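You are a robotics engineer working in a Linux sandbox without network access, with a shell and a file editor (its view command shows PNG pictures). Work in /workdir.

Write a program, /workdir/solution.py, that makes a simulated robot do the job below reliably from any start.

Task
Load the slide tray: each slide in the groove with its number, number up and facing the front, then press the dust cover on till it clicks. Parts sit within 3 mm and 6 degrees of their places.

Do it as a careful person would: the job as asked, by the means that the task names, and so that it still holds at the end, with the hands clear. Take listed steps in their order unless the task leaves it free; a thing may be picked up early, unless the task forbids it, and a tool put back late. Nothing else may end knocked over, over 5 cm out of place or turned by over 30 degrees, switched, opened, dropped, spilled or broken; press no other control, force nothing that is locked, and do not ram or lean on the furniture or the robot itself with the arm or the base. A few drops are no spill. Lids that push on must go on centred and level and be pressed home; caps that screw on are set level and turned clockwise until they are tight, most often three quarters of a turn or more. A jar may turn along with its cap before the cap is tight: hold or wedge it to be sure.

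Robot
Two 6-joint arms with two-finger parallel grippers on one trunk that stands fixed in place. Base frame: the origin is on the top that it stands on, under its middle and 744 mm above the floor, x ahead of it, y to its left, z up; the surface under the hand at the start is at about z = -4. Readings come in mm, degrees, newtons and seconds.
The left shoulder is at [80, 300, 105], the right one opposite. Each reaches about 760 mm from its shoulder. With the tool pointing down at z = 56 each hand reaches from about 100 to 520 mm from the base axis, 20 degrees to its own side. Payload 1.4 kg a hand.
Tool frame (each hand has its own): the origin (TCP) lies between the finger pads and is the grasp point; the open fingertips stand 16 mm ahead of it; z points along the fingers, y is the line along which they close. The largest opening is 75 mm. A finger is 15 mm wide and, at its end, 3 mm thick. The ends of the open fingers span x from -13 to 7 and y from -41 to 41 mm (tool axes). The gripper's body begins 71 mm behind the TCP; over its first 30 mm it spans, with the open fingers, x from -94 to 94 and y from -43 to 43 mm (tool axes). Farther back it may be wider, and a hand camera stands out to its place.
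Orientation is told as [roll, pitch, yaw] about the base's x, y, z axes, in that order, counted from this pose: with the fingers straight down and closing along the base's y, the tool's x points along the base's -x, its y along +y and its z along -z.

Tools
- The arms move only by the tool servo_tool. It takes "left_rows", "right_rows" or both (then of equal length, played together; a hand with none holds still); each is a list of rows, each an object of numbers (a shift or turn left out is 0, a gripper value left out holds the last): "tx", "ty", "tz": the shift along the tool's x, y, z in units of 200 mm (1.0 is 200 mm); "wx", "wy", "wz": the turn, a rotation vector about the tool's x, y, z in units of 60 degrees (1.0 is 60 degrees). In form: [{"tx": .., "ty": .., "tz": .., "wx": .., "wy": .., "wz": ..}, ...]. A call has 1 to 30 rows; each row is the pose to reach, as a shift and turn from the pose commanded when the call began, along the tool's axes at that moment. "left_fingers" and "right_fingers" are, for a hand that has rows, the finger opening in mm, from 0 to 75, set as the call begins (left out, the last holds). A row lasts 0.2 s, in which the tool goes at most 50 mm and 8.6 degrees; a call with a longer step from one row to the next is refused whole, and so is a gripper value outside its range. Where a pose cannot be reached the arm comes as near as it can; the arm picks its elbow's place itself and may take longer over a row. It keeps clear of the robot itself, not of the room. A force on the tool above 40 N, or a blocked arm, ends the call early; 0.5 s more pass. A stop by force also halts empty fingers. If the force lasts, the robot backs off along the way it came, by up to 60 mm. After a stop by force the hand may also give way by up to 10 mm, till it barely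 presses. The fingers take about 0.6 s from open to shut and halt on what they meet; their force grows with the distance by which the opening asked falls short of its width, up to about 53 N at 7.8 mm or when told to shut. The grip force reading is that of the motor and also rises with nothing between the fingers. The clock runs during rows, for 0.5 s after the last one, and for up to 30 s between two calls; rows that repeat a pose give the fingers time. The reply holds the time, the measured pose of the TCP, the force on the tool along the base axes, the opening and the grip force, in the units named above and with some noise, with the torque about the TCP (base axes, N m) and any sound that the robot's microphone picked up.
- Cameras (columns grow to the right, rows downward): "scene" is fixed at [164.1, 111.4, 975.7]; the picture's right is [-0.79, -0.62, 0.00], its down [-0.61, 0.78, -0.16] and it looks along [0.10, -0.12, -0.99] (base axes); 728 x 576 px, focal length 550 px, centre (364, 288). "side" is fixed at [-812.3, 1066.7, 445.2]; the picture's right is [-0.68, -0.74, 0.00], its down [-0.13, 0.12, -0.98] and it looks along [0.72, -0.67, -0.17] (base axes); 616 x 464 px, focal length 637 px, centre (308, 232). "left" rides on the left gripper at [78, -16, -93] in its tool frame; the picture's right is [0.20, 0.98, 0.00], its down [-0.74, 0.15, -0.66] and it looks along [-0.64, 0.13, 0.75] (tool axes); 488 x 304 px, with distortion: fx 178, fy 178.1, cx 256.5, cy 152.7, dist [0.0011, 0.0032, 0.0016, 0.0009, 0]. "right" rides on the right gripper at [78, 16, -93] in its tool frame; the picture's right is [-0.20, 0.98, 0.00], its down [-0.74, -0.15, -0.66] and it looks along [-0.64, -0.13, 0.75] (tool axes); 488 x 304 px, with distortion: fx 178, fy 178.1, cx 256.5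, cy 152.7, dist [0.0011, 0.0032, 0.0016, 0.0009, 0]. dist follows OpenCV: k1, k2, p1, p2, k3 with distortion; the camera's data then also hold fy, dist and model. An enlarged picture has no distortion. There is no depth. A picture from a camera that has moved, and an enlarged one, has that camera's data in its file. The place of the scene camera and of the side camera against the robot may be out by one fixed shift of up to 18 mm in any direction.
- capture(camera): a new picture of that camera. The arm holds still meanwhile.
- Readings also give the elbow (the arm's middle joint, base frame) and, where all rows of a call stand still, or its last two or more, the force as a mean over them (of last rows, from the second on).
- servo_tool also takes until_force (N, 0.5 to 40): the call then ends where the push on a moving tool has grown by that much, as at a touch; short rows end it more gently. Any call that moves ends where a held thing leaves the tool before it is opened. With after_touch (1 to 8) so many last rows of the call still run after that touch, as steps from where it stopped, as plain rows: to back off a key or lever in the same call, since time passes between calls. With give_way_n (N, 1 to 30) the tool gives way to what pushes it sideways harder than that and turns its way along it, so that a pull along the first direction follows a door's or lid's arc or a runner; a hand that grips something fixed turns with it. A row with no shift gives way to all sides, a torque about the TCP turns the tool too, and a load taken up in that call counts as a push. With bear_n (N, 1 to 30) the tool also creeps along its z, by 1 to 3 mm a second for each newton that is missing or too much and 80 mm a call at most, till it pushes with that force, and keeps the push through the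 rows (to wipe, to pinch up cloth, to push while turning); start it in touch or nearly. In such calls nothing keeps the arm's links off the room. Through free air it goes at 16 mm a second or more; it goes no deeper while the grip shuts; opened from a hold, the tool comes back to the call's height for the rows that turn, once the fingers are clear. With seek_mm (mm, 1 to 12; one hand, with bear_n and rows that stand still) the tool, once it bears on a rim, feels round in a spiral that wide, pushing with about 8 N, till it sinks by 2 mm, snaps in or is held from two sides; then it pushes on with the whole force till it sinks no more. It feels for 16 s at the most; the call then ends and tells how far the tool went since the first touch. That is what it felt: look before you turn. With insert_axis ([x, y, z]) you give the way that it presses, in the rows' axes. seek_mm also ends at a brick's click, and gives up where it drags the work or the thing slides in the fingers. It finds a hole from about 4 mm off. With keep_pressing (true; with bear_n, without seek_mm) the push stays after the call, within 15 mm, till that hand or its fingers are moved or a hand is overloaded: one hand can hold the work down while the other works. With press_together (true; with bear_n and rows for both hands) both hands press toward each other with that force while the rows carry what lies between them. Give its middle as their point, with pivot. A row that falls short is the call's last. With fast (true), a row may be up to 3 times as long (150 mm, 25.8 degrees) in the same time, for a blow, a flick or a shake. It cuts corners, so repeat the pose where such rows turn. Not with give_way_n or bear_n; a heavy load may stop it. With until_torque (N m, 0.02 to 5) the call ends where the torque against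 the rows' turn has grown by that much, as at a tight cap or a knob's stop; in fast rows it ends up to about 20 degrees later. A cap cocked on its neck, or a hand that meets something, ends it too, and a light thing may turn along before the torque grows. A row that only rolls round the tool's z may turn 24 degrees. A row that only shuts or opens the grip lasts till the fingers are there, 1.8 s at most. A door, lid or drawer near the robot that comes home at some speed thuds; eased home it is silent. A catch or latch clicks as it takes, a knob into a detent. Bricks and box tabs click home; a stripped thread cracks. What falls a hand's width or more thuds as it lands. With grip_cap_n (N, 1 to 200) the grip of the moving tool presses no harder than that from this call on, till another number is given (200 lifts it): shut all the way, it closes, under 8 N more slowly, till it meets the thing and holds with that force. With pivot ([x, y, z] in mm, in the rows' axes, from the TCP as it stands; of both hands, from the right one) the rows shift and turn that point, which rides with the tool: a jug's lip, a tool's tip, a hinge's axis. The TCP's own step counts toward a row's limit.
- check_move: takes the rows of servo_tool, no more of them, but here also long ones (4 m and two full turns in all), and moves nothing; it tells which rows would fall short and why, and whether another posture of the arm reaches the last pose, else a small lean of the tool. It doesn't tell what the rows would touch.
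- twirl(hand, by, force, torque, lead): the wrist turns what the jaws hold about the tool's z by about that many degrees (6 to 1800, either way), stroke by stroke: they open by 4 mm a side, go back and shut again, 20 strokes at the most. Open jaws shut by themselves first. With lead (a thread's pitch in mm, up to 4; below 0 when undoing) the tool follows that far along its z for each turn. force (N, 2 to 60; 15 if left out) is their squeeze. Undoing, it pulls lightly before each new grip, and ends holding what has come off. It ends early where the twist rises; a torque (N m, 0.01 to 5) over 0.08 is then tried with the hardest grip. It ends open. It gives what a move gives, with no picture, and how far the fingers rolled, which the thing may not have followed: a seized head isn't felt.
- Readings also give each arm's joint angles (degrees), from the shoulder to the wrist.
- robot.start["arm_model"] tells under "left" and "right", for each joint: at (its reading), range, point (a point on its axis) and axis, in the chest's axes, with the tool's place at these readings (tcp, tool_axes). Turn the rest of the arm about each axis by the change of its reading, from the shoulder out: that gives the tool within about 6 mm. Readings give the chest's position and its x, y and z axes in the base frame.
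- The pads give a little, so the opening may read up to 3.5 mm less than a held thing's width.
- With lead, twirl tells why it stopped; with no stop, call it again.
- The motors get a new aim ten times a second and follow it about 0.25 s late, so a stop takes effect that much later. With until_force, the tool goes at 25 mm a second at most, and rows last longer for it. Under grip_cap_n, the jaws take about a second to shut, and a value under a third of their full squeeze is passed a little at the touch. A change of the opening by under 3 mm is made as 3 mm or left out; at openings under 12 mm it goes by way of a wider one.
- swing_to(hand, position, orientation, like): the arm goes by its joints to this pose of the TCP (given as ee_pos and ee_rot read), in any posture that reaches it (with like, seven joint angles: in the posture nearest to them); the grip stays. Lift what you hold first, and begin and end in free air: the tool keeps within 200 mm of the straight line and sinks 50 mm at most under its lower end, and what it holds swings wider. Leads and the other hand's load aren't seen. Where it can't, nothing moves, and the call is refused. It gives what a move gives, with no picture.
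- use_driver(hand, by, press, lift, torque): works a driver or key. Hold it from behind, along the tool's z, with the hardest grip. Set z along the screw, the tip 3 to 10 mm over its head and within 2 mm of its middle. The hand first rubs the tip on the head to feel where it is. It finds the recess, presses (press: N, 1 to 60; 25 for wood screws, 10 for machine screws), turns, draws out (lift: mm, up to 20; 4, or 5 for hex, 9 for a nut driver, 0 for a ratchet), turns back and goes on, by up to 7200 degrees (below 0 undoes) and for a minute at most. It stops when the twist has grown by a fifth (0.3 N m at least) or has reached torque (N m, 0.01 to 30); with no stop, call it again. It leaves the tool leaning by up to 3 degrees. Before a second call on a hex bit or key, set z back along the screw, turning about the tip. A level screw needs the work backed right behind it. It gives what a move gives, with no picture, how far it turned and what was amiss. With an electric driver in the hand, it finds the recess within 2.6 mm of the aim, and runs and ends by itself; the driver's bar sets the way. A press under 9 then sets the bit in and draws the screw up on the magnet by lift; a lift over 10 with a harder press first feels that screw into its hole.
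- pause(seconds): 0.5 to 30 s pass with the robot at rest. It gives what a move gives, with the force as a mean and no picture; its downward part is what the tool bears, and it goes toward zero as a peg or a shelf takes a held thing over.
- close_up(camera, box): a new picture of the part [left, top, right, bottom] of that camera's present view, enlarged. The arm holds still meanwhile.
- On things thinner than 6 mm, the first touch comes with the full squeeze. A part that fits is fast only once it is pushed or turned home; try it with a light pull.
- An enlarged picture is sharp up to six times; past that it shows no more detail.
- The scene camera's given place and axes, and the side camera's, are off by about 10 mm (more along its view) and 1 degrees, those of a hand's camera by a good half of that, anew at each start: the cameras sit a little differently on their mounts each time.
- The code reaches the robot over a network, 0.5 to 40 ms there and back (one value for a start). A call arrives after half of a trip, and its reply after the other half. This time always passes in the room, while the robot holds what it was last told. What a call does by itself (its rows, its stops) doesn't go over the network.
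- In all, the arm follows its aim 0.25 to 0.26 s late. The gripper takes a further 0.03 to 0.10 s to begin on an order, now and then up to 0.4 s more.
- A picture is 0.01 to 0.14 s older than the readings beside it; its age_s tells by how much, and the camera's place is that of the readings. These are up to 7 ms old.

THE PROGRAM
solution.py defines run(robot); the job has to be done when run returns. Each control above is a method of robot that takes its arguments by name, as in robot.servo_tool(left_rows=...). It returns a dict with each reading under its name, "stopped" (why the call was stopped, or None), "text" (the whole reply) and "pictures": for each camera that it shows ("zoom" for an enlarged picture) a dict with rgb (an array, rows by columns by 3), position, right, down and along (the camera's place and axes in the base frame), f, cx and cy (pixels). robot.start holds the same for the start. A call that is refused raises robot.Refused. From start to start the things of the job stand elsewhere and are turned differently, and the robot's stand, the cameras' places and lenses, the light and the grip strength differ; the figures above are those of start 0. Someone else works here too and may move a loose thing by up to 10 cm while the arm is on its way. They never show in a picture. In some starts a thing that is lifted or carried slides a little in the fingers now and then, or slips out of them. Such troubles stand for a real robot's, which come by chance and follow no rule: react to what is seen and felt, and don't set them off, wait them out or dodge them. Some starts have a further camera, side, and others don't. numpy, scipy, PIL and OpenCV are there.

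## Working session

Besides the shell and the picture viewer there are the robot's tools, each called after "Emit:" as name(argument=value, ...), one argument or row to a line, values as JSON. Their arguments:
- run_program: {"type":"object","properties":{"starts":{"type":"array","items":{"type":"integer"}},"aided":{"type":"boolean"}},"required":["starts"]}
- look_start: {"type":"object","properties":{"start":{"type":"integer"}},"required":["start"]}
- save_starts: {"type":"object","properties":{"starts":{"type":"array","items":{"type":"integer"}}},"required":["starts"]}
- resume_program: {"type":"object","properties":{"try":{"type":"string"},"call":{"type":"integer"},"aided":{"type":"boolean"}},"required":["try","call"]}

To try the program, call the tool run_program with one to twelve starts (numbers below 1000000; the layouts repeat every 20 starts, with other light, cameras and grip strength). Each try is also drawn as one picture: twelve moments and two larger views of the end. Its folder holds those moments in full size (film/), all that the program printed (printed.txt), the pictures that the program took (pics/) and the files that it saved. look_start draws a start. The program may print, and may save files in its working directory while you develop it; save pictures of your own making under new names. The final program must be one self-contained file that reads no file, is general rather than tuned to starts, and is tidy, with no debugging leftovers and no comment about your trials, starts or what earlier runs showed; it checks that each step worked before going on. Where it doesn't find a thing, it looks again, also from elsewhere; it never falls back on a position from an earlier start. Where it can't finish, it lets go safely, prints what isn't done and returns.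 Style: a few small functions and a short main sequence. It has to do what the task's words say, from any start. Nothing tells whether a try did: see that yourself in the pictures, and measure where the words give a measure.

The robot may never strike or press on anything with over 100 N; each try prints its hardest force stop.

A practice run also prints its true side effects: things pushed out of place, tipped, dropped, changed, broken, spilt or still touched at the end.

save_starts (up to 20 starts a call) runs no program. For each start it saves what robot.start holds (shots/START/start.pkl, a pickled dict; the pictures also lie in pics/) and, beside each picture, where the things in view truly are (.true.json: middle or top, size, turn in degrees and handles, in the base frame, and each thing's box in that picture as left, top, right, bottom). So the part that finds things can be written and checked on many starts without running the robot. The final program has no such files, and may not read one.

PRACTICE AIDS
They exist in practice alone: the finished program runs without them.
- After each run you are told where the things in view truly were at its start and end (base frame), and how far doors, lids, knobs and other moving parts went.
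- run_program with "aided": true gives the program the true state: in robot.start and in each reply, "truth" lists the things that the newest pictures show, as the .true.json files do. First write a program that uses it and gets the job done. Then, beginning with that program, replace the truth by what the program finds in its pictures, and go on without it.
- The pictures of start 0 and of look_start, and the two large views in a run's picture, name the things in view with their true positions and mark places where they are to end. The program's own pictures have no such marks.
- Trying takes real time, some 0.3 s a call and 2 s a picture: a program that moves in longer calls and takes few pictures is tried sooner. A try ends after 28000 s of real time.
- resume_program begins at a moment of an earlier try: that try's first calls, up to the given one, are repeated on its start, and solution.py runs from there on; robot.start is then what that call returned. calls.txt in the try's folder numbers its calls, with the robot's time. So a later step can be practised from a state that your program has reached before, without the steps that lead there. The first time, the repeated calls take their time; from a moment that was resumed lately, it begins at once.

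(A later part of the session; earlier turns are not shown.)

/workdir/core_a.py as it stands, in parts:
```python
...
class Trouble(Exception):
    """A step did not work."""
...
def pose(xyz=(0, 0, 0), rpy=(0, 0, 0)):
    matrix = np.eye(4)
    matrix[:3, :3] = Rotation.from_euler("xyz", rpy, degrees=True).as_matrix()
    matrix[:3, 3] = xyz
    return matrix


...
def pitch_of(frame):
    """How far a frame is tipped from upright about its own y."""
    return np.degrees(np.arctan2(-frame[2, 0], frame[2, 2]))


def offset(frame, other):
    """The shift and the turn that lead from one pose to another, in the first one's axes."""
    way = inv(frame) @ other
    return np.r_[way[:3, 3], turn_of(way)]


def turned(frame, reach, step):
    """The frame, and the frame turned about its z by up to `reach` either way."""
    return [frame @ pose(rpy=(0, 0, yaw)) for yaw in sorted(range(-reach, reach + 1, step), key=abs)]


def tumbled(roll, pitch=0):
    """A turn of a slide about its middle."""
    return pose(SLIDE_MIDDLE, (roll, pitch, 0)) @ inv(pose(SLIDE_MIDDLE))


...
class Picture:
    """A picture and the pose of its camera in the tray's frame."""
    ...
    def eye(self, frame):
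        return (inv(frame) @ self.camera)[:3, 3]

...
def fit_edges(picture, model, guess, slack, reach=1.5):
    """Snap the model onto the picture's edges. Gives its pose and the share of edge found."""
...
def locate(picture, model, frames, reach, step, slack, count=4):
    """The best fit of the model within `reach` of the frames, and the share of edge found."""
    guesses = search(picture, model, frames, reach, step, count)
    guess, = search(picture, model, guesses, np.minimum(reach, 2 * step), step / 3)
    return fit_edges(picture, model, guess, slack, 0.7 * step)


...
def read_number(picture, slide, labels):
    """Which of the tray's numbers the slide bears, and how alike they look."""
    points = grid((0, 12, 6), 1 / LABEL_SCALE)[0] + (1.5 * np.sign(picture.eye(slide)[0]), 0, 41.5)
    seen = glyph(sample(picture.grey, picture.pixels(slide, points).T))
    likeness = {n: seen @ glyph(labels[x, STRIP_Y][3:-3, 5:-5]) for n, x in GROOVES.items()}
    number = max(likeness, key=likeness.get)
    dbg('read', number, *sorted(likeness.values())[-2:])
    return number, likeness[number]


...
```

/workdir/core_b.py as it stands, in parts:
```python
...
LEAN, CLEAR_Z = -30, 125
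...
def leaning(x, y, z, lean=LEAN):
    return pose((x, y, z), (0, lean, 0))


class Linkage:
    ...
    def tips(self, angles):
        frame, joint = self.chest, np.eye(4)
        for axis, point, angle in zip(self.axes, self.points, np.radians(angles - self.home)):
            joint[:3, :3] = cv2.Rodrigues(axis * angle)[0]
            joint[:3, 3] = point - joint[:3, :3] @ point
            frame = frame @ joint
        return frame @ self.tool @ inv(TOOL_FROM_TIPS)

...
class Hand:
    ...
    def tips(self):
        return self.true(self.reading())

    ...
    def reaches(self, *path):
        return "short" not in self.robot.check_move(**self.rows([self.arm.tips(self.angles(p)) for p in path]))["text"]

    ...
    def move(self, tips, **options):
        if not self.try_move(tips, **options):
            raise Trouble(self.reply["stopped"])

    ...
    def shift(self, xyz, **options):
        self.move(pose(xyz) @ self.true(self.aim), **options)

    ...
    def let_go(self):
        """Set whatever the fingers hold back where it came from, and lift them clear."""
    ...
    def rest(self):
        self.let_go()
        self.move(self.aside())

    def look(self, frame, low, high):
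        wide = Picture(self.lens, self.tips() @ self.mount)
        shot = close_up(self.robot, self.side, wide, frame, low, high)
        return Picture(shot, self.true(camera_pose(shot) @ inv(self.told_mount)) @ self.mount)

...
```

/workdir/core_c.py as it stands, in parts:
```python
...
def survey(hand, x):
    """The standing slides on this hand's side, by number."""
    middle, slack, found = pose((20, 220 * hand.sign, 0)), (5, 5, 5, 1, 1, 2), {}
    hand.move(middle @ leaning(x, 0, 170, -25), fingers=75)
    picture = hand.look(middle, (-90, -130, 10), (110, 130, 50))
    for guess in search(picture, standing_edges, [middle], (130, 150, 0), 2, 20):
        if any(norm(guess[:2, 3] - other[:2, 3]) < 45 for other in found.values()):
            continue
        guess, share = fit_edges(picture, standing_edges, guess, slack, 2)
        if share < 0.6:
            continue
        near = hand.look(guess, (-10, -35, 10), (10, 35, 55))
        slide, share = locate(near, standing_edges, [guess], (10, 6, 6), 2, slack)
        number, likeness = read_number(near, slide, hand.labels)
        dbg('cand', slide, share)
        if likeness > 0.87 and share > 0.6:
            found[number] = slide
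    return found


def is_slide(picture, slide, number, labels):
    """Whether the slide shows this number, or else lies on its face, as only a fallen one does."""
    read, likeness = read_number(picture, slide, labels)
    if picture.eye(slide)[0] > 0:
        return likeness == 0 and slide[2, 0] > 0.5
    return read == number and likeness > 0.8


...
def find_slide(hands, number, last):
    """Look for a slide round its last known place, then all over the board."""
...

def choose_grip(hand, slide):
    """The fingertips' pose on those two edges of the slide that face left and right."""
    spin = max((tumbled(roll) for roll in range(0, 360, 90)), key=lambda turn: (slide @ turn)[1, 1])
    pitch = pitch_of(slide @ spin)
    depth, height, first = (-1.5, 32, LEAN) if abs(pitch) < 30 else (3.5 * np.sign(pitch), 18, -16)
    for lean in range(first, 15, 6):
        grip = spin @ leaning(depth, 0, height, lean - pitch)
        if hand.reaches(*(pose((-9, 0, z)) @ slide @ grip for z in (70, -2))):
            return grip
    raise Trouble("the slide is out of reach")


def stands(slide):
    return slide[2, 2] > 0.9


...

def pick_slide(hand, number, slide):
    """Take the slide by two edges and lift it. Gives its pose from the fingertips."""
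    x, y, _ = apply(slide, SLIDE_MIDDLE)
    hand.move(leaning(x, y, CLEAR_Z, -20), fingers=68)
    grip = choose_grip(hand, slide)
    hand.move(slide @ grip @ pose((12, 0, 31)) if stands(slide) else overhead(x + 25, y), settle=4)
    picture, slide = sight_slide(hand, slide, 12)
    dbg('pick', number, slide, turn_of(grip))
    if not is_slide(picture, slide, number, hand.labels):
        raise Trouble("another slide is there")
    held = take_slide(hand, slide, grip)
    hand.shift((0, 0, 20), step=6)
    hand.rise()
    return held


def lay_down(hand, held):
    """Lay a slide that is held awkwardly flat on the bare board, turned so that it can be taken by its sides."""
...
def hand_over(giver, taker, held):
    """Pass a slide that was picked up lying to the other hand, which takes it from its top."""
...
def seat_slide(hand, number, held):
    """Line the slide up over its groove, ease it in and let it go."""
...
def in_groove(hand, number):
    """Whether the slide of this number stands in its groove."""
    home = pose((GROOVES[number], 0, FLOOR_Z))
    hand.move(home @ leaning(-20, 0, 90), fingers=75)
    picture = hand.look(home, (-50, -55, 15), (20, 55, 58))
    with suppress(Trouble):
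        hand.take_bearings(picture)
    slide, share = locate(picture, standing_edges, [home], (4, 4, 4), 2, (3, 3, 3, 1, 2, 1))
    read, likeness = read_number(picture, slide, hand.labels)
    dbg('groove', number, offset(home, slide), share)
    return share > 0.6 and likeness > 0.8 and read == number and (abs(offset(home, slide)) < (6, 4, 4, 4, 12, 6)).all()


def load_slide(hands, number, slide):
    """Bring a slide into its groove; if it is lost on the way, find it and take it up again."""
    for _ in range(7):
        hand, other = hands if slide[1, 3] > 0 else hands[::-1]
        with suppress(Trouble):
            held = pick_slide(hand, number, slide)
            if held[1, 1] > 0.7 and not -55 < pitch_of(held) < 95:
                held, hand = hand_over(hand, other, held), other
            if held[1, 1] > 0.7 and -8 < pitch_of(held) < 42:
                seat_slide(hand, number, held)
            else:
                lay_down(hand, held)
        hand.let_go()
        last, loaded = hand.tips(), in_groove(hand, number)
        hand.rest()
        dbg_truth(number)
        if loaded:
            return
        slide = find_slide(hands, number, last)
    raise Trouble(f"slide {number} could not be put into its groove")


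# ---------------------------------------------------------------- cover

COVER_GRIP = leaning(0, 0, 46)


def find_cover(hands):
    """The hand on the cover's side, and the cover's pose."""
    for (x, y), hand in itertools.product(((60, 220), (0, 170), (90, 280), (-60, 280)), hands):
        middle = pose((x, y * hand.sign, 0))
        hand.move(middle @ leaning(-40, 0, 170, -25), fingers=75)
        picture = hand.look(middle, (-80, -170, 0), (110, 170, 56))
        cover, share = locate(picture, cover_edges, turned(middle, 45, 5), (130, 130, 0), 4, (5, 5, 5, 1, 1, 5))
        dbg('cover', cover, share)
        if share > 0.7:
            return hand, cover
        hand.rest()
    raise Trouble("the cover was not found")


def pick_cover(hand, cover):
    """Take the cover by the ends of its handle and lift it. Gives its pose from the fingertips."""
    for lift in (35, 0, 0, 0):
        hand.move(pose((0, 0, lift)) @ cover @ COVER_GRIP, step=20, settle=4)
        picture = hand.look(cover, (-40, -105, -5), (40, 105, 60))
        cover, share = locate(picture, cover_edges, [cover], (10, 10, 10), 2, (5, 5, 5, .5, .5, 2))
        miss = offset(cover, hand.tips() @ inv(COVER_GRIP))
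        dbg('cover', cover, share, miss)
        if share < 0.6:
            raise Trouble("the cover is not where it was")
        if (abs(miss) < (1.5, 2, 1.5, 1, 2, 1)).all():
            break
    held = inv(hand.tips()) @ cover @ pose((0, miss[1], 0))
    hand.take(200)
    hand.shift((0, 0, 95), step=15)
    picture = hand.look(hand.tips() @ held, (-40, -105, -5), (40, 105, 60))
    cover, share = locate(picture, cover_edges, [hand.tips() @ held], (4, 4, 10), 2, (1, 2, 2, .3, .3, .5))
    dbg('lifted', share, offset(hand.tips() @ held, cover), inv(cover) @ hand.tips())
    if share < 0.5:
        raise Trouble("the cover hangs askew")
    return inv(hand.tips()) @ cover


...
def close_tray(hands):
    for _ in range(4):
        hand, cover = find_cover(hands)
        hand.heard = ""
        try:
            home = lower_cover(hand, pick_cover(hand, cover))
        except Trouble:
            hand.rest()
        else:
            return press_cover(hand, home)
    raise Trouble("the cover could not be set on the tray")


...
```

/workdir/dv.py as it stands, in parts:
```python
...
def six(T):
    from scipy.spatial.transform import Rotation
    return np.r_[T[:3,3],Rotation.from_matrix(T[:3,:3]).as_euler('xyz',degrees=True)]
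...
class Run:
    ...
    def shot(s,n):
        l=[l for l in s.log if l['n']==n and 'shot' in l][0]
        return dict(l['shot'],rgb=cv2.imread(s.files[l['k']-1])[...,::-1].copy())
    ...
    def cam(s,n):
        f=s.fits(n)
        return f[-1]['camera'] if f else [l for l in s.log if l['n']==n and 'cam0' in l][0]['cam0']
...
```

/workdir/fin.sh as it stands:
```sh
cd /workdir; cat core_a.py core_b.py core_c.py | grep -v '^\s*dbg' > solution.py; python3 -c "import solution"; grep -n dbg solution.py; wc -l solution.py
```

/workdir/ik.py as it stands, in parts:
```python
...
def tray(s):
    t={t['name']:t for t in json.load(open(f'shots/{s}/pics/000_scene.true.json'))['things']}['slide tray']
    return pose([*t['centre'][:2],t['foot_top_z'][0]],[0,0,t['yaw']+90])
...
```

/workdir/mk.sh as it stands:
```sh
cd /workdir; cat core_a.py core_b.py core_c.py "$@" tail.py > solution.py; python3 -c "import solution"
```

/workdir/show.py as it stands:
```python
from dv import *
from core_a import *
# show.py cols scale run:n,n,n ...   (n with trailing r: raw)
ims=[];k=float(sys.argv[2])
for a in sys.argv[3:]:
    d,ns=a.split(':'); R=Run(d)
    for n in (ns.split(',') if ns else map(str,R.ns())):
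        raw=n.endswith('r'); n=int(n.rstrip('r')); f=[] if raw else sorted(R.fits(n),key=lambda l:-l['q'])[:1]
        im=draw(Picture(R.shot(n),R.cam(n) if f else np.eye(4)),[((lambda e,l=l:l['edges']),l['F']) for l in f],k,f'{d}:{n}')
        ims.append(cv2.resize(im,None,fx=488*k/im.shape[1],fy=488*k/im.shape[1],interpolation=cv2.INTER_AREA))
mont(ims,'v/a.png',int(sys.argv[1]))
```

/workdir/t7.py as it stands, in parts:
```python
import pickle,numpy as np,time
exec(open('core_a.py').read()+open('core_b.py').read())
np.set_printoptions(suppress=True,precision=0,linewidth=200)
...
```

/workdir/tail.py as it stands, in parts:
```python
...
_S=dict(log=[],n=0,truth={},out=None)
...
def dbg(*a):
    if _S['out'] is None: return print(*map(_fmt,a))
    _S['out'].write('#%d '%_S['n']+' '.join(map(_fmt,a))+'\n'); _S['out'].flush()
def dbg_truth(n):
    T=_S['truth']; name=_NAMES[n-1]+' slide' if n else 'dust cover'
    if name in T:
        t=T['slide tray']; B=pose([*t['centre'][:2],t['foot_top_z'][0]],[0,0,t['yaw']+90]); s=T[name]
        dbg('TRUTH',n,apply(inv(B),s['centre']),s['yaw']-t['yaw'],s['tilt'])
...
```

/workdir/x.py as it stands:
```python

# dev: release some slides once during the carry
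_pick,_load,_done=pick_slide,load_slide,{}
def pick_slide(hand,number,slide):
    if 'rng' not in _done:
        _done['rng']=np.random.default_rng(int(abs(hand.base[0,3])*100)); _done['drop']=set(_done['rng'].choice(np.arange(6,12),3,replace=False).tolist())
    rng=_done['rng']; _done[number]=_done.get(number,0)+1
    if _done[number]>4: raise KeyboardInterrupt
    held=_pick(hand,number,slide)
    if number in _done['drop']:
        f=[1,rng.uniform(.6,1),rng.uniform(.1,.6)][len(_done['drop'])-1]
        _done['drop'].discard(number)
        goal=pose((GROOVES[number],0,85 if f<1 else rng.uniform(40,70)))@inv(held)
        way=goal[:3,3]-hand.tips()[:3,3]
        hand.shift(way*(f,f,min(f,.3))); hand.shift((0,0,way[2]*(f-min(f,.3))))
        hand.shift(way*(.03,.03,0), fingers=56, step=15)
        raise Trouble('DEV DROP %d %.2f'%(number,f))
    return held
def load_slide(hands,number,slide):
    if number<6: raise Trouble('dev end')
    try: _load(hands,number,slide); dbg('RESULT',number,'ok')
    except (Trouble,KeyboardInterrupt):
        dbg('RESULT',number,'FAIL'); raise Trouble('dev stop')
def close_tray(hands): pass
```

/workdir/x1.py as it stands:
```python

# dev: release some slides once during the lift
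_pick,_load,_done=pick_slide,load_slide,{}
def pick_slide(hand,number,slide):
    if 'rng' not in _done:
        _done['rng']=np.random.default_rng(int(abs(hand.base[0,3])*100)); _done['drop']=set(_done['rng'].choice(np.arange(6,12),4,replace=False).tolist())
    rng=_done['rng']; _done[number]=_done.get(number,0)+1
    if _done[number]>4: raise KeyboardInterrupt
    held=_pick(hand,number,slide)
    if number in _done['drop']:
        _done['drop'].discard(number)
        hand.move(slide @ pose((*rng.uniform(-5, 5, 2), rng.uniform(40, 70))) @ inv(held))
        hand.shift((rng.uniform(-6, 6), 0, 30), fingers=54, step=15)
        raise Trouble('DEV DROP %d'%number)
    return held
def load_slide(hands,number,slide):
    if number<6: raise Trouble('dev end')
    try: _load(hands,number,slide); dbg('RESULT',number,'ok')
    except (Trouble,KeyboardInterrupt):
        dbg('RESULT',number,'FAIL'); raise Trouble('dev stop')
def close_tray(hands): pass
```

```bash
cd /workdir && python3 - <<'E'
a=open('core_a.py').read()
a=a.replace('''    """Which of the tray's numbers the slide bears, and how alike they look."""''','''    """Which of the tray's numbers the slide shows: 0 if that side is blank, None if it can't be read."""''')
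a=a.replace('''    return number, likeness[number]
''','''    if not seen.any():
        return 0
    return number if likeness[number] > 0.86 else None
''')
open('core_a.py','w').write(a)
c=open('core_c.py').read()
c=c.replace('''        number, likeness = read_number(near, slide, hand.labels)
''','''        number = read_number(near, slide, hand.labels)
''').replace("if likeness > 0.87 and share > 0.6:","if number and share > 0.6:")
c=c.replace('''    read, likeness = read_number(picture, slide, labels)
    if picture.eye(slide)[0] > 0:
        return likeness == 0 and slide[2, 0] > 0.5
    return read == number and likeness > 0.8
''','''    read = read_number(picture, slide, labels)
    if picture.eye(slide)[0] > 0:
        return read == 0 and slide[2, 0] > 0.5
    return read == number
''')
c=c.replace('''    read, likeness = read_number(picture, slide, hand.labels)
    dbg('groove', number, offset(home, slide), share)
    return share > 0.6 and likeness > 0.8 and read == number and (abs(offset(home, slide)) < (6, 4, 4, 4, 12, 6)).all()
''','''    seated = share > 0.6 and (abs(offset(home, slide)) < (6, 4, 4, 4, 12, 6)).all()
    dbg('groove', number, offset(home, slide), share)
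    return seated and read_number(picture, slide, hand.labels) == number
''')
i=c.index('def choose_grip'); j=c.index('def stands')
c=c[:i]+'''def choose_grip(hand, slide, crosswise):
    """The fingertips' pose on the edges of the slide that face left and right, or crosswise on the other two."""
    spins = sorted((tumbled(roll) for roll in range(0, 360, 90)), key=lambda spin: -(slide @ spin)[1, 1])[:3]
    for spin in spins[crosswise:] + spins[:crosswise]:
        if abs((slide @ spin)[2, 1]) > 0.8:
            continue
        pitch = pitch_of(slide @ spin)
        depth, height, first = (-1.5, 32, LEAN) if abs(pitch) < 30 else (3.5 * np.sign(pitch), 18, -16)
        for lean in range(first, 15, 6):
            grip = spin @ leaning(depth, 0, height, lean - pitch)
            if hand.reaches(*(pose((-9, 0, z)) @ slide @ grip for z in (70, -2))):
                return grip
    raise Trouble("the slide is out of reach")


'''+c[j:]
c=c.replace("def pick_slide(hand, number, slide):","def pick_slide(hand, number, slide, crosswise):").replace("grip = choose_grip(hand, slide)","grip = choose_grip(hand, slide, crosswise)")
c=c.replace('''        raise Trouble("another slide is there")
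''','''        raise Trouble("another slide is there")
    if not stands(slide):
        hand.move(slide @ grip @ pose((9, 0, 55)))
''')
i=c.index('def load_slide'); j=c.index('# ---------------------------------------------------------------- cover')
c=c[:i]+'''def load_slide(hands, number, slide):
    """Bring a slide into its groove; if it is lost on the way, find it and take it up again."""
    crosswise = False
    for _ in range(8):
        hand, other = hands if slide[1, 3] > 0 else hands[::-1]
        with suppress(Trouble):
            held = pick_slide(hand, number, slide, crosswise)
            by_sides = held[1, 1] > 0.7
            if by_sides and not -55 < pitch_of(held) < 95:
                held, hand = hand_over(hand, other, held), other
            if by_sides and -8 < pitch_of(held) < 42:
                seat_slide(hand, number, held)
            else:
                lay_down(hand, held)
        hand.let_go()
        last, loaded = hand.tips(), in_groove(hand, number)
        hand.rest()
        dbg_truth(number)
        if loaded:
            return
        before, slide = slide, find_slide(hands, number, last)
        crosswise = not crosswise and bool(norm(offset(before, slide)) < 15)
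    raise Trouble(f"slide {number} could not be put into its groove")


'''+c[j:]
i=c.index('def find_cover'); j=c.index('def pick_cover')
c=c[:i]+'''def find_cover(hands):
    """The hand on the cover's side, and the cover's pose: level on the board, or else as it has fallen."""
    for (x, y), hand in itertools.product(((60, 220), (10, 40), (0, 170), (90, 280), (-60, 280)), hands):
        middle = pose((x, y * hand.sign, 0))
        hand.move(middle @ leaning(-40, 0, 170, -25), fingers=75)
        picture = hand.look(middle, (-110, -170, 0), (110, 170, 56))
        cover, share = locate(picture, cover_edges, turned(middle, 45, 5), (130, 130, 0), 4, (5, 5, 5, 1, 1, 5))
        dbg('cover', cover, share)
        if share < 0.8:
            fallen = turned(middle @ pose((0, 0, 18), (0, 0, -45 * hand.sign)), 70, 5)
            cover, share = locate(picture, cover_edges, fallen, (130, 130, 18), 6, (5, 5, 8, 8, 8, 5))
            cover, share = fit_edges(picture, cover_edges, cover, (5, 5, 5, 5, 5, 5), 3)
            dbg('fallen cover', cover, share)
        if share > 0.7:
            return hand, cover
        hand.rest()
    raise Trouble("the cover was not found")


'''+c[j:]
open('core_c.py','w').write(c)
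for f in('x.py','x1.py'):
    x=open(f).read().replace("pick_slide(hand,number,slide)","pick_slide(hand,number,slide,cw)").replace("_pick(hand,number,slide)","_pick(hand,number,slide,cw)")
    open(f,'w').write(x)
E
cat > t8.py <<'E'
from dv import *
import core_a,re
from core_a import *
core_a.dbg=lambda *a:0
for d in sorted(glob.glob('runs/018*')):
    R=Run(d[5:]); out=[]
    ns=[(int(l.split()[0][1:]),float(l.split()[-1])) for l in open(d+'/dbg.txt') if re.match(r'#\d+ cover \[.*?\] \S+$',l)][:2]
    for (n,q),sg in zip(ns,(1,-1)):
        p=Picture(R.shot(n),R.cam(n)); t=time.time(); middle=pose((60,220*sg,0))
        fallen = turned(middle @ pose((0, 0, 18), (0, 0, -45 * sg)), 70, 5)
        cover, share = locate(p, cover_edges, fallen, (130, 130, 18), 6, (5, 5, 8, 8, 8, 5))
        cover, share = fit_edges(p, cover_edges, cover, (5, 5, 5, 5, 5, 5), 3)
        out+=[q,round(share,2),six(cover).round()]
    print(*out,round(time.time()-t,1))
E
python3 t8.py
```

```text
0.45 0.58 [ 46. 156.  25.  -1.   1.  -1.] 0.99 1.0 [  98. -215.   -0.   -0.    0.    0.] 2.0
0.44 0.6 [ 48. 156.  23.  -2.  -0.  -2.] 1.0 1.0 [  98. -212.    1.   -0.    0.    0.] 1.9
0.44 0.59 [ 62. 153.  13.   2.  -3.   1.] 0.99 0.99 [  99. -214.    1.   -1.    0.    0.] 2.0
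0.59 0.55 [ 43. 156.  26.  -2.  -0.  -1.] 1.0 1.0 [ 101. -213.   -0.   -0.    0.    0.] 1.9
0.43 0.55 [ 45. 156.  29.  -1.   0.   1.] 1.0 1.0 [  99. -213.    2.   -0.   -0.    0.] 2.0
0.47 0.54 [ 47. 155.  22.  -2.   1.  -1.] 0.99 0.99 [ 100. -213.    1.   -0.    0.    0.] 2.0
0.48 0.61 [ 61. 154.  13.   2.  -3.   1.] 1.0 1.0 [ 102. -214.    2.   -1.    0.    0.] 1.9
1.9
0.43 0.6 [ 41. 157.  28.  -2.  -1.  -1.] 0.98 0.98 [ 103. -211.   -0.   -0.   -1.    1.] 1.9
0.44 0.61 [ 46. 155.  25.  -2.  -0.  -1.] 0.97 0.97 [ 103. -213.   -0.   -0.   -1.    0.] 1.9
0.66 0.61 [ 44. 158.  25.  -2.   0.  -1.] 0.99 0.99 [  99. -213.    2.   -0.   -0.    0.] 1.9
0.47 0.65 [ 60. 155.  11.   1.  -2.   2.] 0.97 0.97 [ 100. -214.    1.   -0.   -1.   -0.] 2.0
```

```bash
cd /workdir && python3 - <<'E'
c=open('core_c.py').read()
i=c.index('def find_cover'); j=c.index('def pick_cover')
c=c[:i]+'''def find_cover(hands):
    """The hand on the cover's side, and the cover's pose, be it on the board or on the tray."""
    for (x, y), hand in itertools.product(((60, 220), (10, 40), (0, 170), (90, 280), (-60, 280)), hands):
        middle = pose((x, y * hand.sign, 0))
        hand.move(middle @ leaning(-40, 0, 170, -25), fingers=75)
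        picture = hand.look(middle, (-110, -170, 0), (110, 170, 56))
        frames = turned(middle @ pose((0, 0, 18), (0, 0, -45 * hand.sign)), 85, 5)
        cover, _ = locate(picture, cover_edges, frames, (150, 150, 18), 6, (5, 5, 8, 8, 8, 5))
        cover, share = fit_edges(picture, cover_edges, cover, (5, 5, 5, 5, 5, 5), 3)
        dbg('cover', cover, share)
        if share > 0.8:
            return hand, cover
        hand.rest()
    raise Trouble("the cover was not found")


'''+c[j:]
c=c.replace('''        except Trouble:
            hand.rest()
''','''        except Trouble:
            hand.rest()
            dbg_truth(0)
''')
open('core_c.py','w').write(c)
E
cp x.py x2.py; cat > x.py <<'E'

# dev: release the cover once on its way
_lower,_done=lower_cover,{}
def lower_cover(hand,taken):
    if _done: return _lower(hand,taken)
    _done[0]=1
    t=_S['truth']['slide tray']['centre']
    k=int(np.argmin([np.hypot(t[0]-a,t[1]-b) for a,b in((324,8),(361,-61),(346,-29),(385,33),(358,-8),(375,6))]))
    at=lambda z,y=0,w=90: pose((0,y*hand.sign,z),(0,0,-w*hand.sign))@inv(taken)
    path=[[at(75,200,10)@pose((60,0,-30))],[at(90,170,55)],[at(90,150)],[at(90,150),at(85,15)],[at(90,150),at(85),at(64)],[at(90,150),at(85),at(45)]][k]
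    for p in path: hand.move(p,settle=3)
    hand.shift((0,0,1),fingers=60)
    raise Trouble('DEV DROP cover %d'%k)
E
sh mk.sh x.py
```

```text
(no output)
```

Emit:
run_program(
  starts=[0,1,3,6,7,8],
  aided=true,
)

```text
start 0: the program ran to its end; ended at 646 s after 396 calls; force stops 0; side effects: none; picture: runs/025_start0/film.png
truly, at the start (base frame, mm): red slide middle [425.0, 223.0, 29.0], turned -88.0 degrees; yellow slide middle [274.0, -124.0, 29.0], turned -88.0 degrees; blue slide middle [350.0, 220.0, 29.0], turned -88.0 degrees; white slide middle [356.0, -280.0, 29.0], turned -88.0 degrees; green slide middle [281.0, -284.0, 29.0], turned -88.0 degrees; orange slide middle [353.0, 140.0, 29.0], turned -88.0 degrees; purple slide middle [349.0, -121.0, 29.0], turned -88.0 degrees; grey slide middle [428.0, 143.0, 29.0], turned -88.0 degrees; pink slide middle [352.0, -201.0, 29.0], turned -88.0 degrees; teal slide middle [347.0, 300.0, 29.0], turned -88.0 degrees; brown slide middle [277.0, -204.0, 29.0], turned -88.0 degrees; dust cover middle [432.0, -197.0, 32.0], turned 2.0 degrees; slide tray middle [324.0, 8.0, 19.0], turned -88.0 degrees; slide tray board middle [324.0, 8.0, 7.0], turned -88.0 degrees; slide tray leaflet middle [590.0, 18.0, 128.0], turned -89.0 degrees; juice pan middle [273.0, 342.0, -230.0], turned -88.0 degrees
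truly, at the end (base frame, mm): red slide middle [244.0, 5.0, 34.0], turned -88.0 degrees; yellow slide middle [260.0, 6.0, 34.0], turned -87.0 degrees; blue slide middle [277.0, 5.0, 34.0], turned -87.0 degrees; white slide middle [292.0, 7.0, 34.0], turned -88.0 degrees; green slide middle [308.0, 7.0, 34.0], turned -87.0 degrees; orange slide middle [325.0, 7.0, 34.0], turned -87.0 degrees; purple slide middle [340.0, 8.0, 34.0], turned -88.0 degrees; grey slide middle [356.0, 9.0, 34.0], turned -87.0 degrees; pink slide middle [372.0, 10.0, 34.0], turned -88.0 degrees; teal slide middle [388.0, 11.0, 34.0], turned -88.0 degrees; brown slide middle [404.0, 12.0, 34.0], turned -87.0 degrees; dust cover middle [324.0, 8.0, 54.0], turned 93.0 degrees; slide tray middle [324.0, 8.0, 19.0], turned -87.0 degrees; slide tray board middle [324.0, 8.0, 7.0], turned -88.0 degrees; strainer sleeve middle [160.0, 217.0, -197.0], turned -88.0 degrees; juice pan middle [273.0, 342.0, -230.0], turned -88.0 degrees

start 1: the program ran to its end; ended at 697 s after 422 calls; force stops 0; side effects: none; picture: runs/025_start1/film.png
truly, at the start (base frame, mm): red slide middle [484.0, 142.0, 24.0], turned -94.0 degrees; yellow slide middle [298.0, -187.0, 24.0], turned -94.0 degrees; blue slide middle [410.0, 147.0, 24.0], turned -94.0 degrees; white slide middle [362.0, -351.0, 24.0], turned -94.0 degrees; green slide middle [287.0, -346.0, 24.0], turned -94.0 degrees; orange slide middle [404.0, 67.0, 24.0], turned -94.0 degrees; purple slide middle [373.0, -192.0, 24.0], turned -94.0 degrees; grey slide middle [479.0, 62.0, 24.0], turned -94.0 degrees; pink slide middle [367.0, -271.0, 24.0], turned -94.0 degrees; teal slide middle [415.0, 227.0, 24.0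], turned -94.0 degrees; brown slide middle [293.0, -267.0, 24.0], turned -94.0 degrees; dust cover middle [447.0, -277.0, 27.0], turned -4.0 degrees; slide tray middle [361.0, -61.0, 14.0], turned -94.0 degrees; slide tray board middle [361.0, -61.0, 2.0], turned -94.0 degrees; slide tray leaflet middle [630.0, -78.0, 124.0], turned -96.0 degrees
truly, at the end (base frame, mm): red slide middle [281.0, -56.0, 29.0], turned -94.0 degrees; yellow slide middle [297.0, -56.0, 29.0], turned -94.0 degrees; blue slide middle [313.0, -57.0, 29.0], turned -94.0 degrees; white slide middle [329.0, -58.0, 29.0], turned -94.0 degrees; green slide middle [345.0, -60.0, 29.0], turned -94.0 degrees; orange slide middle [361.0, -61.0, 29.0], turned -94.0 degrees; purple slide middle [377.0, -62.0, 29.0], turned -94.0 degrees; grey slide middle [393.0, -63.0, 29.0], turned -94.0 degrees; pink slide middle [409.0, -64.0, 29.0], turned -94.0 degrees; teal slide middle [424.0, -65.0, 29.0], turned -94.0 degrees; brown slide middle [441.0, -66.0, 29.0], turned -94.0 degrees; dust cover middle [361.0, -61.0, 49.0], turned 86.0 degrees; slide tray middle [361.0, -61.0, 14.0], turned -94.0 degrees; slide tray board middle [361.0, -60.0, 2.0], turned -94.0 degrees

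start 3: the program ran to its end; ended at 664 s after 408 calls; force stops 0; side effects: none; picture: runs/025_start3/film.png
truly, at the start (base frame, mm): red slide middle [477.0, 169.0, 23.0], turned -96.0 degrees; yellow slide middle [278.0, -152.0, 23.0], turned -96.0 degrees; blue slide middle [403.0, 177.0, 23.0], turned -96.0 degrees; white slide middle [337.0, -319.0, 23.0], turned -96.0 degrees; green slide middle [262.0, -312.0, 23.0], turned -96.0 degrees; orange slide middle [394.0, 97.0, 23.0], turned -96.0 degrees; purple slide middle [353.0, -160.0, 23.0], turned -96.0 degrees; grey slide middle [469.0, 89.0, 23.0], turned -96.0 degrees; pink slide middle [345.0, -240.0, 23.0], turned -96.0 degrees; teal slide middle [411.0, 256.0, 23.0], turned -96.0 degrees; brown slide middle [270.0, -232.0, 23.0], turned -96.0 degrees; dust cover middle [424.0, -248.0, 26.0], turned -6.0 degrees; slide tray middle [346.0, -29.0, 14.0], turned -96.0 degrees; slide tray board middle [346.0, -29.0, 1.0], turned -96.0 degrees; slide tray leaflet middle [607.0, -39.0, 123.0], turned -97.0 degrees
truly, at the end (base frame, mm): red slide middle [267.0, -21.0, 28.0], turned -96.0 degrees; yellow slide middle [283.0, -22.0, 28.0], turned -96.0 degrees; blue slide middle [299.0, -23.0, 28.0], turned -96.0 degrees; white slide middle [315.0, -25.0, 28.0], turned -96.0 degrees; green slide middle [331.0, -27.0, 28.0], turned -96.0 degrees; orange slide middle [347.0, -29.0, 28.0], turned -96.0 degrees; purple slide middle [363.0, -31.0, 28.0], turned -96.0 degrees; grey slide middle [379.0, -32.0, 28.0], turned -96.0 degrees; pink slide middle [395.0, -33.0, 28.0], turned -96.0 degrees; teal slide middle [411.0, -35.0, 28.0], turned -96.0 degrees; brown slide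 middle [427.0, -36.0, 28.0], turned -96.0 degrees; dust cover middle [322.0, -138.0, 40.0], turned 104.0 degrees; slide tray middle [347.0, -28.0, 14.0], turned -96.0 degrees; slide tray board middle [346.0, -29.0, 1.0], turned -96.0 degrees; slide tray leaflet middle [607.0, -39.0, 123.0], turned -97.0 degrees
Not done: the cover was not found. Slides not loaded: none. The cover is not clicked on.

start 6: the program ran to its end; ended at 673 s after 408 calls; force stops 0; side effects: none; picture: runs/025_start6/film.png
truly, at the start (base frame, mm): red slide middle [502.0, 239.0, 32.0], turned -92.0 degrees; yellow slide middle [325.0, -95.0, 32.0], turned -92.0 degrees; blue slide middle [427.0, 242.0, 32.0], turned -92.0 degrees; white slide middle [395.0, -257.0, 32.0], turned -92.0 degrees; green slide middle [320.0, -255.0, 32.0], turned -92.0 degrees; orange slide middle [424.0, 162.0, 32.0], turned -92.0 degrees; purple slide middle [400.0, -97.0, 32.0], turned -92.0 degrees; grey slide middle [499.0, 159.0, 32.0], turned -92.0 degrees; pink slide middle [398.0, -177.0, 32.0], turned -92.0 degrees; teal slide middle [430.0, 322.0, 32.0], turned -92.0 degrees; brown slide middle [323.0, -175.0, 32.0], turned -92.0 degrees; dust cover middle [478.0, -180.0, 35.0], turned -2.0 degrees; slide tray middle [385.0, 33.0, 23.0], turned -92.0 degrees; slide tray board middle [385.0, 33.0, 10.0], turned -92.0 degrees; slide tray leaflet middle [645.0, 22.0, 132.0], turned -92.0 degrees
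truly, at the end (base frame, mm): red slide middle [306.0, 37.0, 37.0], turned -92.0 degrees; yellow slide middle [321.0, 35.0, 37.0], turned -93.0 degrees; blue slide middle [337.0, 35.0, 37.0], turned -92.0 degrees; white slide middle [353.0, 34.0, 37.0], turned -93.0 degrees; green slide middle [369.0, 35.0, 37.0], turned -93.0 degrees; orange slide middle [385.0, 33.0, 37.0], turned -92.0 degrees; purple slide middle [401.0, 33.0, 37.0], turned -92.0 degrees; grey slide middle [417.0, 33.0, 37.0], turned -92.0 degrees; pink slide middle [433.0, 32.0, 37.0], turned -93.0 degrees; teal slide middle [449.0, 32.0, 37.0], turned -92.0 degrees; brown slide middle [465.0, 31.0, 37.0], turned -92.0 degrees; dust cover middle [363.0, -88.0, 35.0], turned -94.0 degrees; slide tray middle [385.0, 33.0, 23.0], turned -92.0 degrees; slide tray board middle [385.0, 33.0, 10.0], turned -92.0 degrees
Not done: the cover was not found. Slides not loaded: none. The cover is not clicked on.

start 7: the program ran to its end; ended at 692 s after 423 calls; force stops 0; side effects: none; picture: runs/025_start7/film.png
truly, at the start (base frame, mm): red slide middle [477.0, 197.0, 24.0], turned -92.0 degrees; yellow slide middle [297.0, -135.0, 24.0], turned -92.0 degrees; blue slide middle [402.0, 200.0, 24.0], turned -92.0 degrees; white slide middle [366.0, -299.0, 24.0], turned -92.0 degrees; green slide middle [291.0, -295.0, 24.0], turned -92.0 degrees; orange slide middle [398.0, 120.0, 24.0], turned -92.0 degrees; purple slide middle [372.0, -139.0, 24.0], turned -92.0 degrees; grey slide middle [473.0, 117.0, 24.0], turned -92.0 degrees; pink slide middle [369.0, -219.0, 24.0], turned -92.0 degrees; teal slide middle [405.0, 280.0, 24.0], turned -92.0 degrees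; brown slide middle [294.0, -215.0, 24.0], turned -92.0 degrees; dust cover middle [449.0, -222.0, 27.0], turned -2.0 degrees; slide tray middle [358.0, -8.0, 15.0], turned -92.0 degrees; slide tray board middle [358.0, -8.0, 2.0], turned -92.0 degrees; slide tray leaflet middle [632.0, -13.0, 124.0], turned -93.0 degrees
truly, at the end (base frame, mm): red slide middle [279.0, -3.0, 29.0], turned -93.0 degrees; yellow slide middle [294.0, -4.0, 29.0], turned -93.0 degrees; blue slide middle [310.0, -5.0, 29.0], turned -93.0 degrees; white slide middle [327.0, -6.0, 29.0], turned -93.0 degrees; green slide middle [343.0, -6.0, 29.0], turned -92.0 degrees; orange slide middle [358.0, -7.0, 29.0], turned -92.0 degrees; purple slide middle [374.0, -8.0, 29.0], turned -92.0 degrees; grey slide middle [390.0, -9.0, 29.0], turned -93.0 degrees; pink slide middle [406.0, -10.0, 29.0], turned -93.0 degrees; teal slide middle [422.0, -11.0, 29.0], turned -93.0 degrees; brown slide middle [438.0, -11.0, 29.0], turned -92.0 degrees; dust cover middle [357.0, -8.0, 58.0], turned 86.0 degrees; slide tray middle [358.0, -8.0, 15.0], turned -93.0 degrees; slide tray board middle [358.0, -8.0, 2.0], turned -92.0 degrees
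Not done: the cover was not found. Slides not loaded: none. The cover is not clicked on.

start 8: the program ran to its end; ended at 691 s after 421 calls; force stops 0; side effects: none; picture: runs/025_start8/film.png
truly, at the start (base frame, mm): red slide middle [462.0, 226.0, 27.0], turned -84.0 degrees; yellow slide middle [334.0, -129.0, 27.0], turned -84.0 degrees; blue slide middle [387.0, 218.0, 27.0], turned -84.0 degrees; white slide middle [425.0, -281.0, 27.0], turned -84.0 degrees; green slide middle [351.0, -288.0, 27.0], turned -84.0 degrees; orange slide middle [396.0, 139.0, 27.0], turned -84.0 degrees; purple slide middle [408.0, -121.0, 27.0], turned -84.0 degrees; grey slide middle [470.0, 147.0, 27.0], turned -84.0 degrees; pink slide middle [417.0, -201.0, 27.0], turned -84.0 degrees; teal slide middle [379.0, 298.0, 27.0], turned -84.0 degrees; brown slide middle [342.0, -209.0, 27.0], turned -84.0 degrees; dust cover middle [496.0, -193.0, 30.0], turned 6.0 degrees; slide tray middle [375.0, 6.0, 18.0], turned -84.0 degrees; slide tray board middle [375.0, 6.0, 5.0], turned -84.0 degrees; slide tray leaflet middle [649.0, 32.0, 127.0], turned -84.0 degrees
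truly, at the end (base frame, mm): red slide middle [295.0, -3.0, 32.0], turned -84.0 degrees; yellow slide middle [311.0, 0.0, 32.0], turned -85.0 degrees; blue slide middle [327.0, 0.0, 32.0], turned -84.0 degrees; white slide middle [343.0, 3.0, 32.0], turned -85.0 degrees; green slide middle [359.0, 4.0, 32.0], turned -84.0 degrees; orange slide middle [375.0, 5.0, 32.0], turned -84.0 degrees; purple slide middle [391.0, 8.0, 32.0], turned -85.0 degrees; grey slide middle [407.0, 9.0, 32.0], turned -84.0 degrees; pink slide middle [422.0, 11.0, 32.0], turned -84.0 degrees; teal slide middle [438.0, 13.0, 32.0], turned -84.0 degrees; brown slide middle [454.0, 15.0, 32.0], turned -85.0 degrees; dust cover middle [372.0, 6.0, 57.0], turned 96.0 degrees; slide tray middle [375.0, 6.0, 18.0], turned -84.0 degrees; slide tray board middle [375.0, 6.0, 5.0], turned -84.0 degrees
Not done: the cover was not found. Slides not loaded: none. The cover is not clicked on.
```

```bash
cd /workdir && for s in 3 6 7 8; do grep -v -e " mv " -e NOTE runs/025_start$s/dbg.txt | tac | sed '/DEV DROP/q' | tac | head -8 | cut -c1-100; done; A=""; for s in 3 6 7 8; do n=$(grep -A6 -E "DEV DROP" <(grep -v -e " mv " -e NOTE runs/025_start$s/dbg.txt) | grep " cover \[" | sed -n '3p;4p' | cut -d' ' -f1 | tr -d '#' | paste -sd,); A="$A 025_start$s:$n"; done; python3 show.py 4 .9 $A
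```

```text
#361 TROUBLE DEV DROP cover 2
#364 TRUTH 0 [-13.4 -112.0 42.0] 200.00 9
#366 cover [228.0 257.6 30.2 -0.7 -1.7 -4.7] 0.65
#370 cover [9.1 -274.3 15.3 -3.3 -20.7 -0.9] 0.62
#374 cover [-8.0 -114.4 12.4 -3.7 -7.8 -65.0] 0.71
#378 cover [-7.9 -116.7 11.1 -6.5 4.5 112.9] 0.74
#382 cover [13.1 46.8 21.3 3.0 -6.5 -76.1] 0.53
#386 cover [-3.0 -109.4 2.3 -2.9 -0.1 110.8] 0.67
#361 TROUBLE DEV DROP cover 3
#364 TRUTH 0 [-17.8 -121.7 28.0] -2.00 180
#366 cover [201.7 151.4 42.9 5.2 -0.2 -107.7] 0.65
#370 cover [9.2 -273.5 14.5 -2.8 -21.9 -0.6] 0.60
#374 cover [15.2 7.1 20.3 1.0 2.6 -4.2] 0.79
#378 cover [2.8 -5.7 23.4 0.6 -3.3 -1.3] 0.54
#382 cover [-23.0 140.3 18.4 0.4 -0.1 0.9] 0.61
#386 cover [140.5 -108.2 5.1 0.8 -6.2 101.5] 0.69
#376 TROUBLE DEV DROP cover 4
#379 TRUTH 0 [-1.0 -0.1 59.0] 179.00 0
#381 cover [46.8 158.9 22.6 0.2 0.0 0.4] 0.61
#385 cover [147.3 -115.3 35.0 4.6 -1.3 110.8] 0.57
#389 cover [-2.2 3.1 30.9 1.0 0.7 -92.0] 0.70
#393 cover [-1.2 -1.8 30.9 -0.9 0.4 88.9] 0.79
#397 cover [-2.0 5.4 28.6 2.9 2.6 -87.6] 0.67
#401 cover [-6.7 -4.0 33.9 1.1 -0.4 87.0] 0.74
#374 TROUBLE DEV DROP cover 5
#377 TRUTH 0 [-3.0 0.3 55.0] 180.00 3
#379 cover [201.5 147.5 26.4 0.6 -0.5 -110.0] 0.65
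#383 cover [8.0 -266.9 19.8 2.9 -22.0 0.9] 0.58
#387 cover [-6.9 1.1 31.7 0.4 -1.9 -90.4] 0.71
#391 cover [-11.6 1.1 33.6 4.1 -0.8 91.5] 0.69
#395 cover [-4.8 4.4 28.2 1.7 -1.7 -88.3] 0.76
#399 cover [-18.4 -258.5 12.9 1.0 -4.0 0.8] 0.52
```

View /workdir/v/a.png

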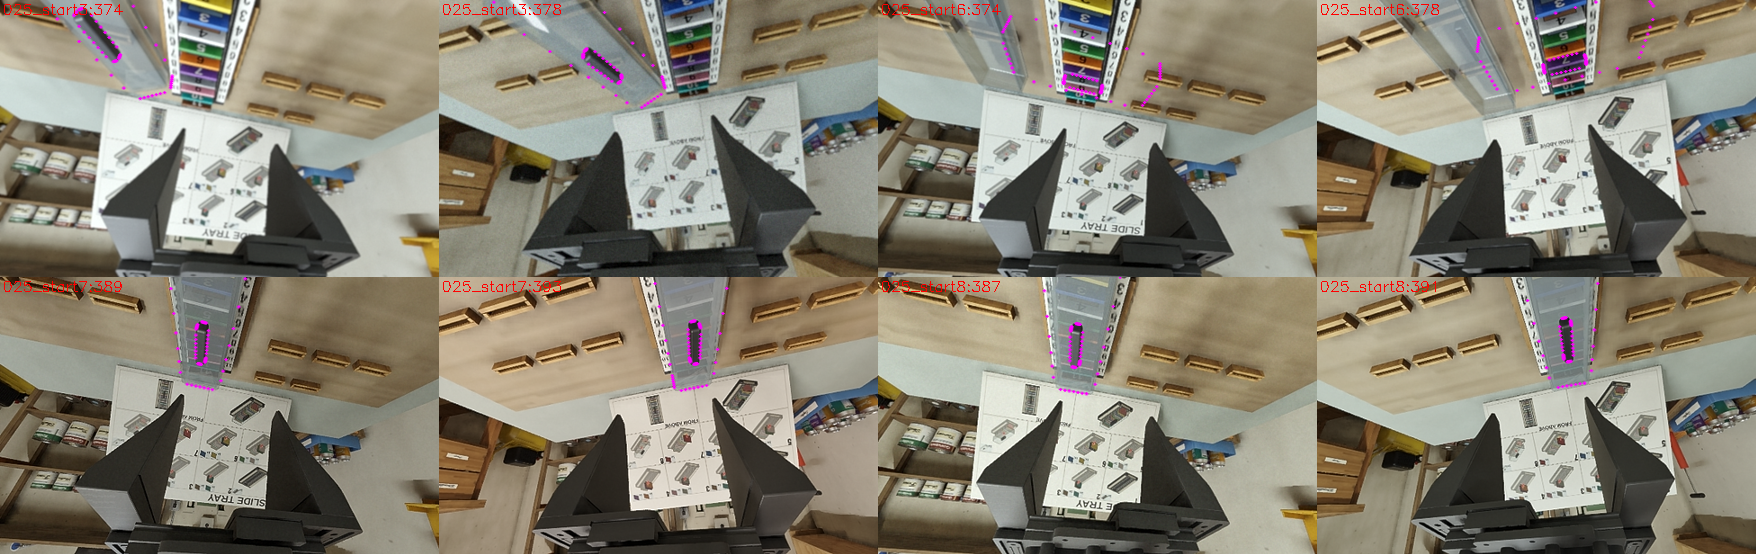

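```bash
cd /workdir && python3 - <<'E'
c=open('core_c.py').read()
i=c.index('def find_cover'); j=c.index('def pick_cover')
c=c[:i]+'''def find_cover(hands):
    """The hand on the cover's side, and the cover's pose, be it on the board or on the tray."""
    for (x, y, yaw), hand in itertools.product(COVER_VIEWS, hands):
        middle = pose((x, y * hand.sign, 18), (0, 0, -yaw * hand.sign))
        hand.move(middle @ leaning(-80, 0, 152, -25), fingers=75)
        picture = hand.look(middle, (-120, -170, -18), (70, 170, 40))
        cover, _ = locate(picture, cover_edges, turned(middle, 45, 5), (130, 130, 18), 6, (5, 5, 8, 8, 8, 5))
        cover, share = fit_edges(picture, cover_edges, cover, (5, 5, 5, 5, 5, 5), 3)
        dbg('cover', cover, share)
        if share > 0.8:
            return hand, cover
        hand.rest()
    raise Trouble("the cover was not found")


'''+c[j:]
c=c.replace('''COVER_GRIP = leaning(0, 0, 46)
''','''COVER_GRIP = leaning(0, 0, 46)
COVER_VIEWS = [(100, 220, 0), (0, 0, 90), (0, 140, 80), (30, 200, 40), (120, 280, 0), (-20, 240, 0)]
''')
open('core_c.py','w').write(c)
E
sh mk.sh x.py
```

```text
(no output)
```

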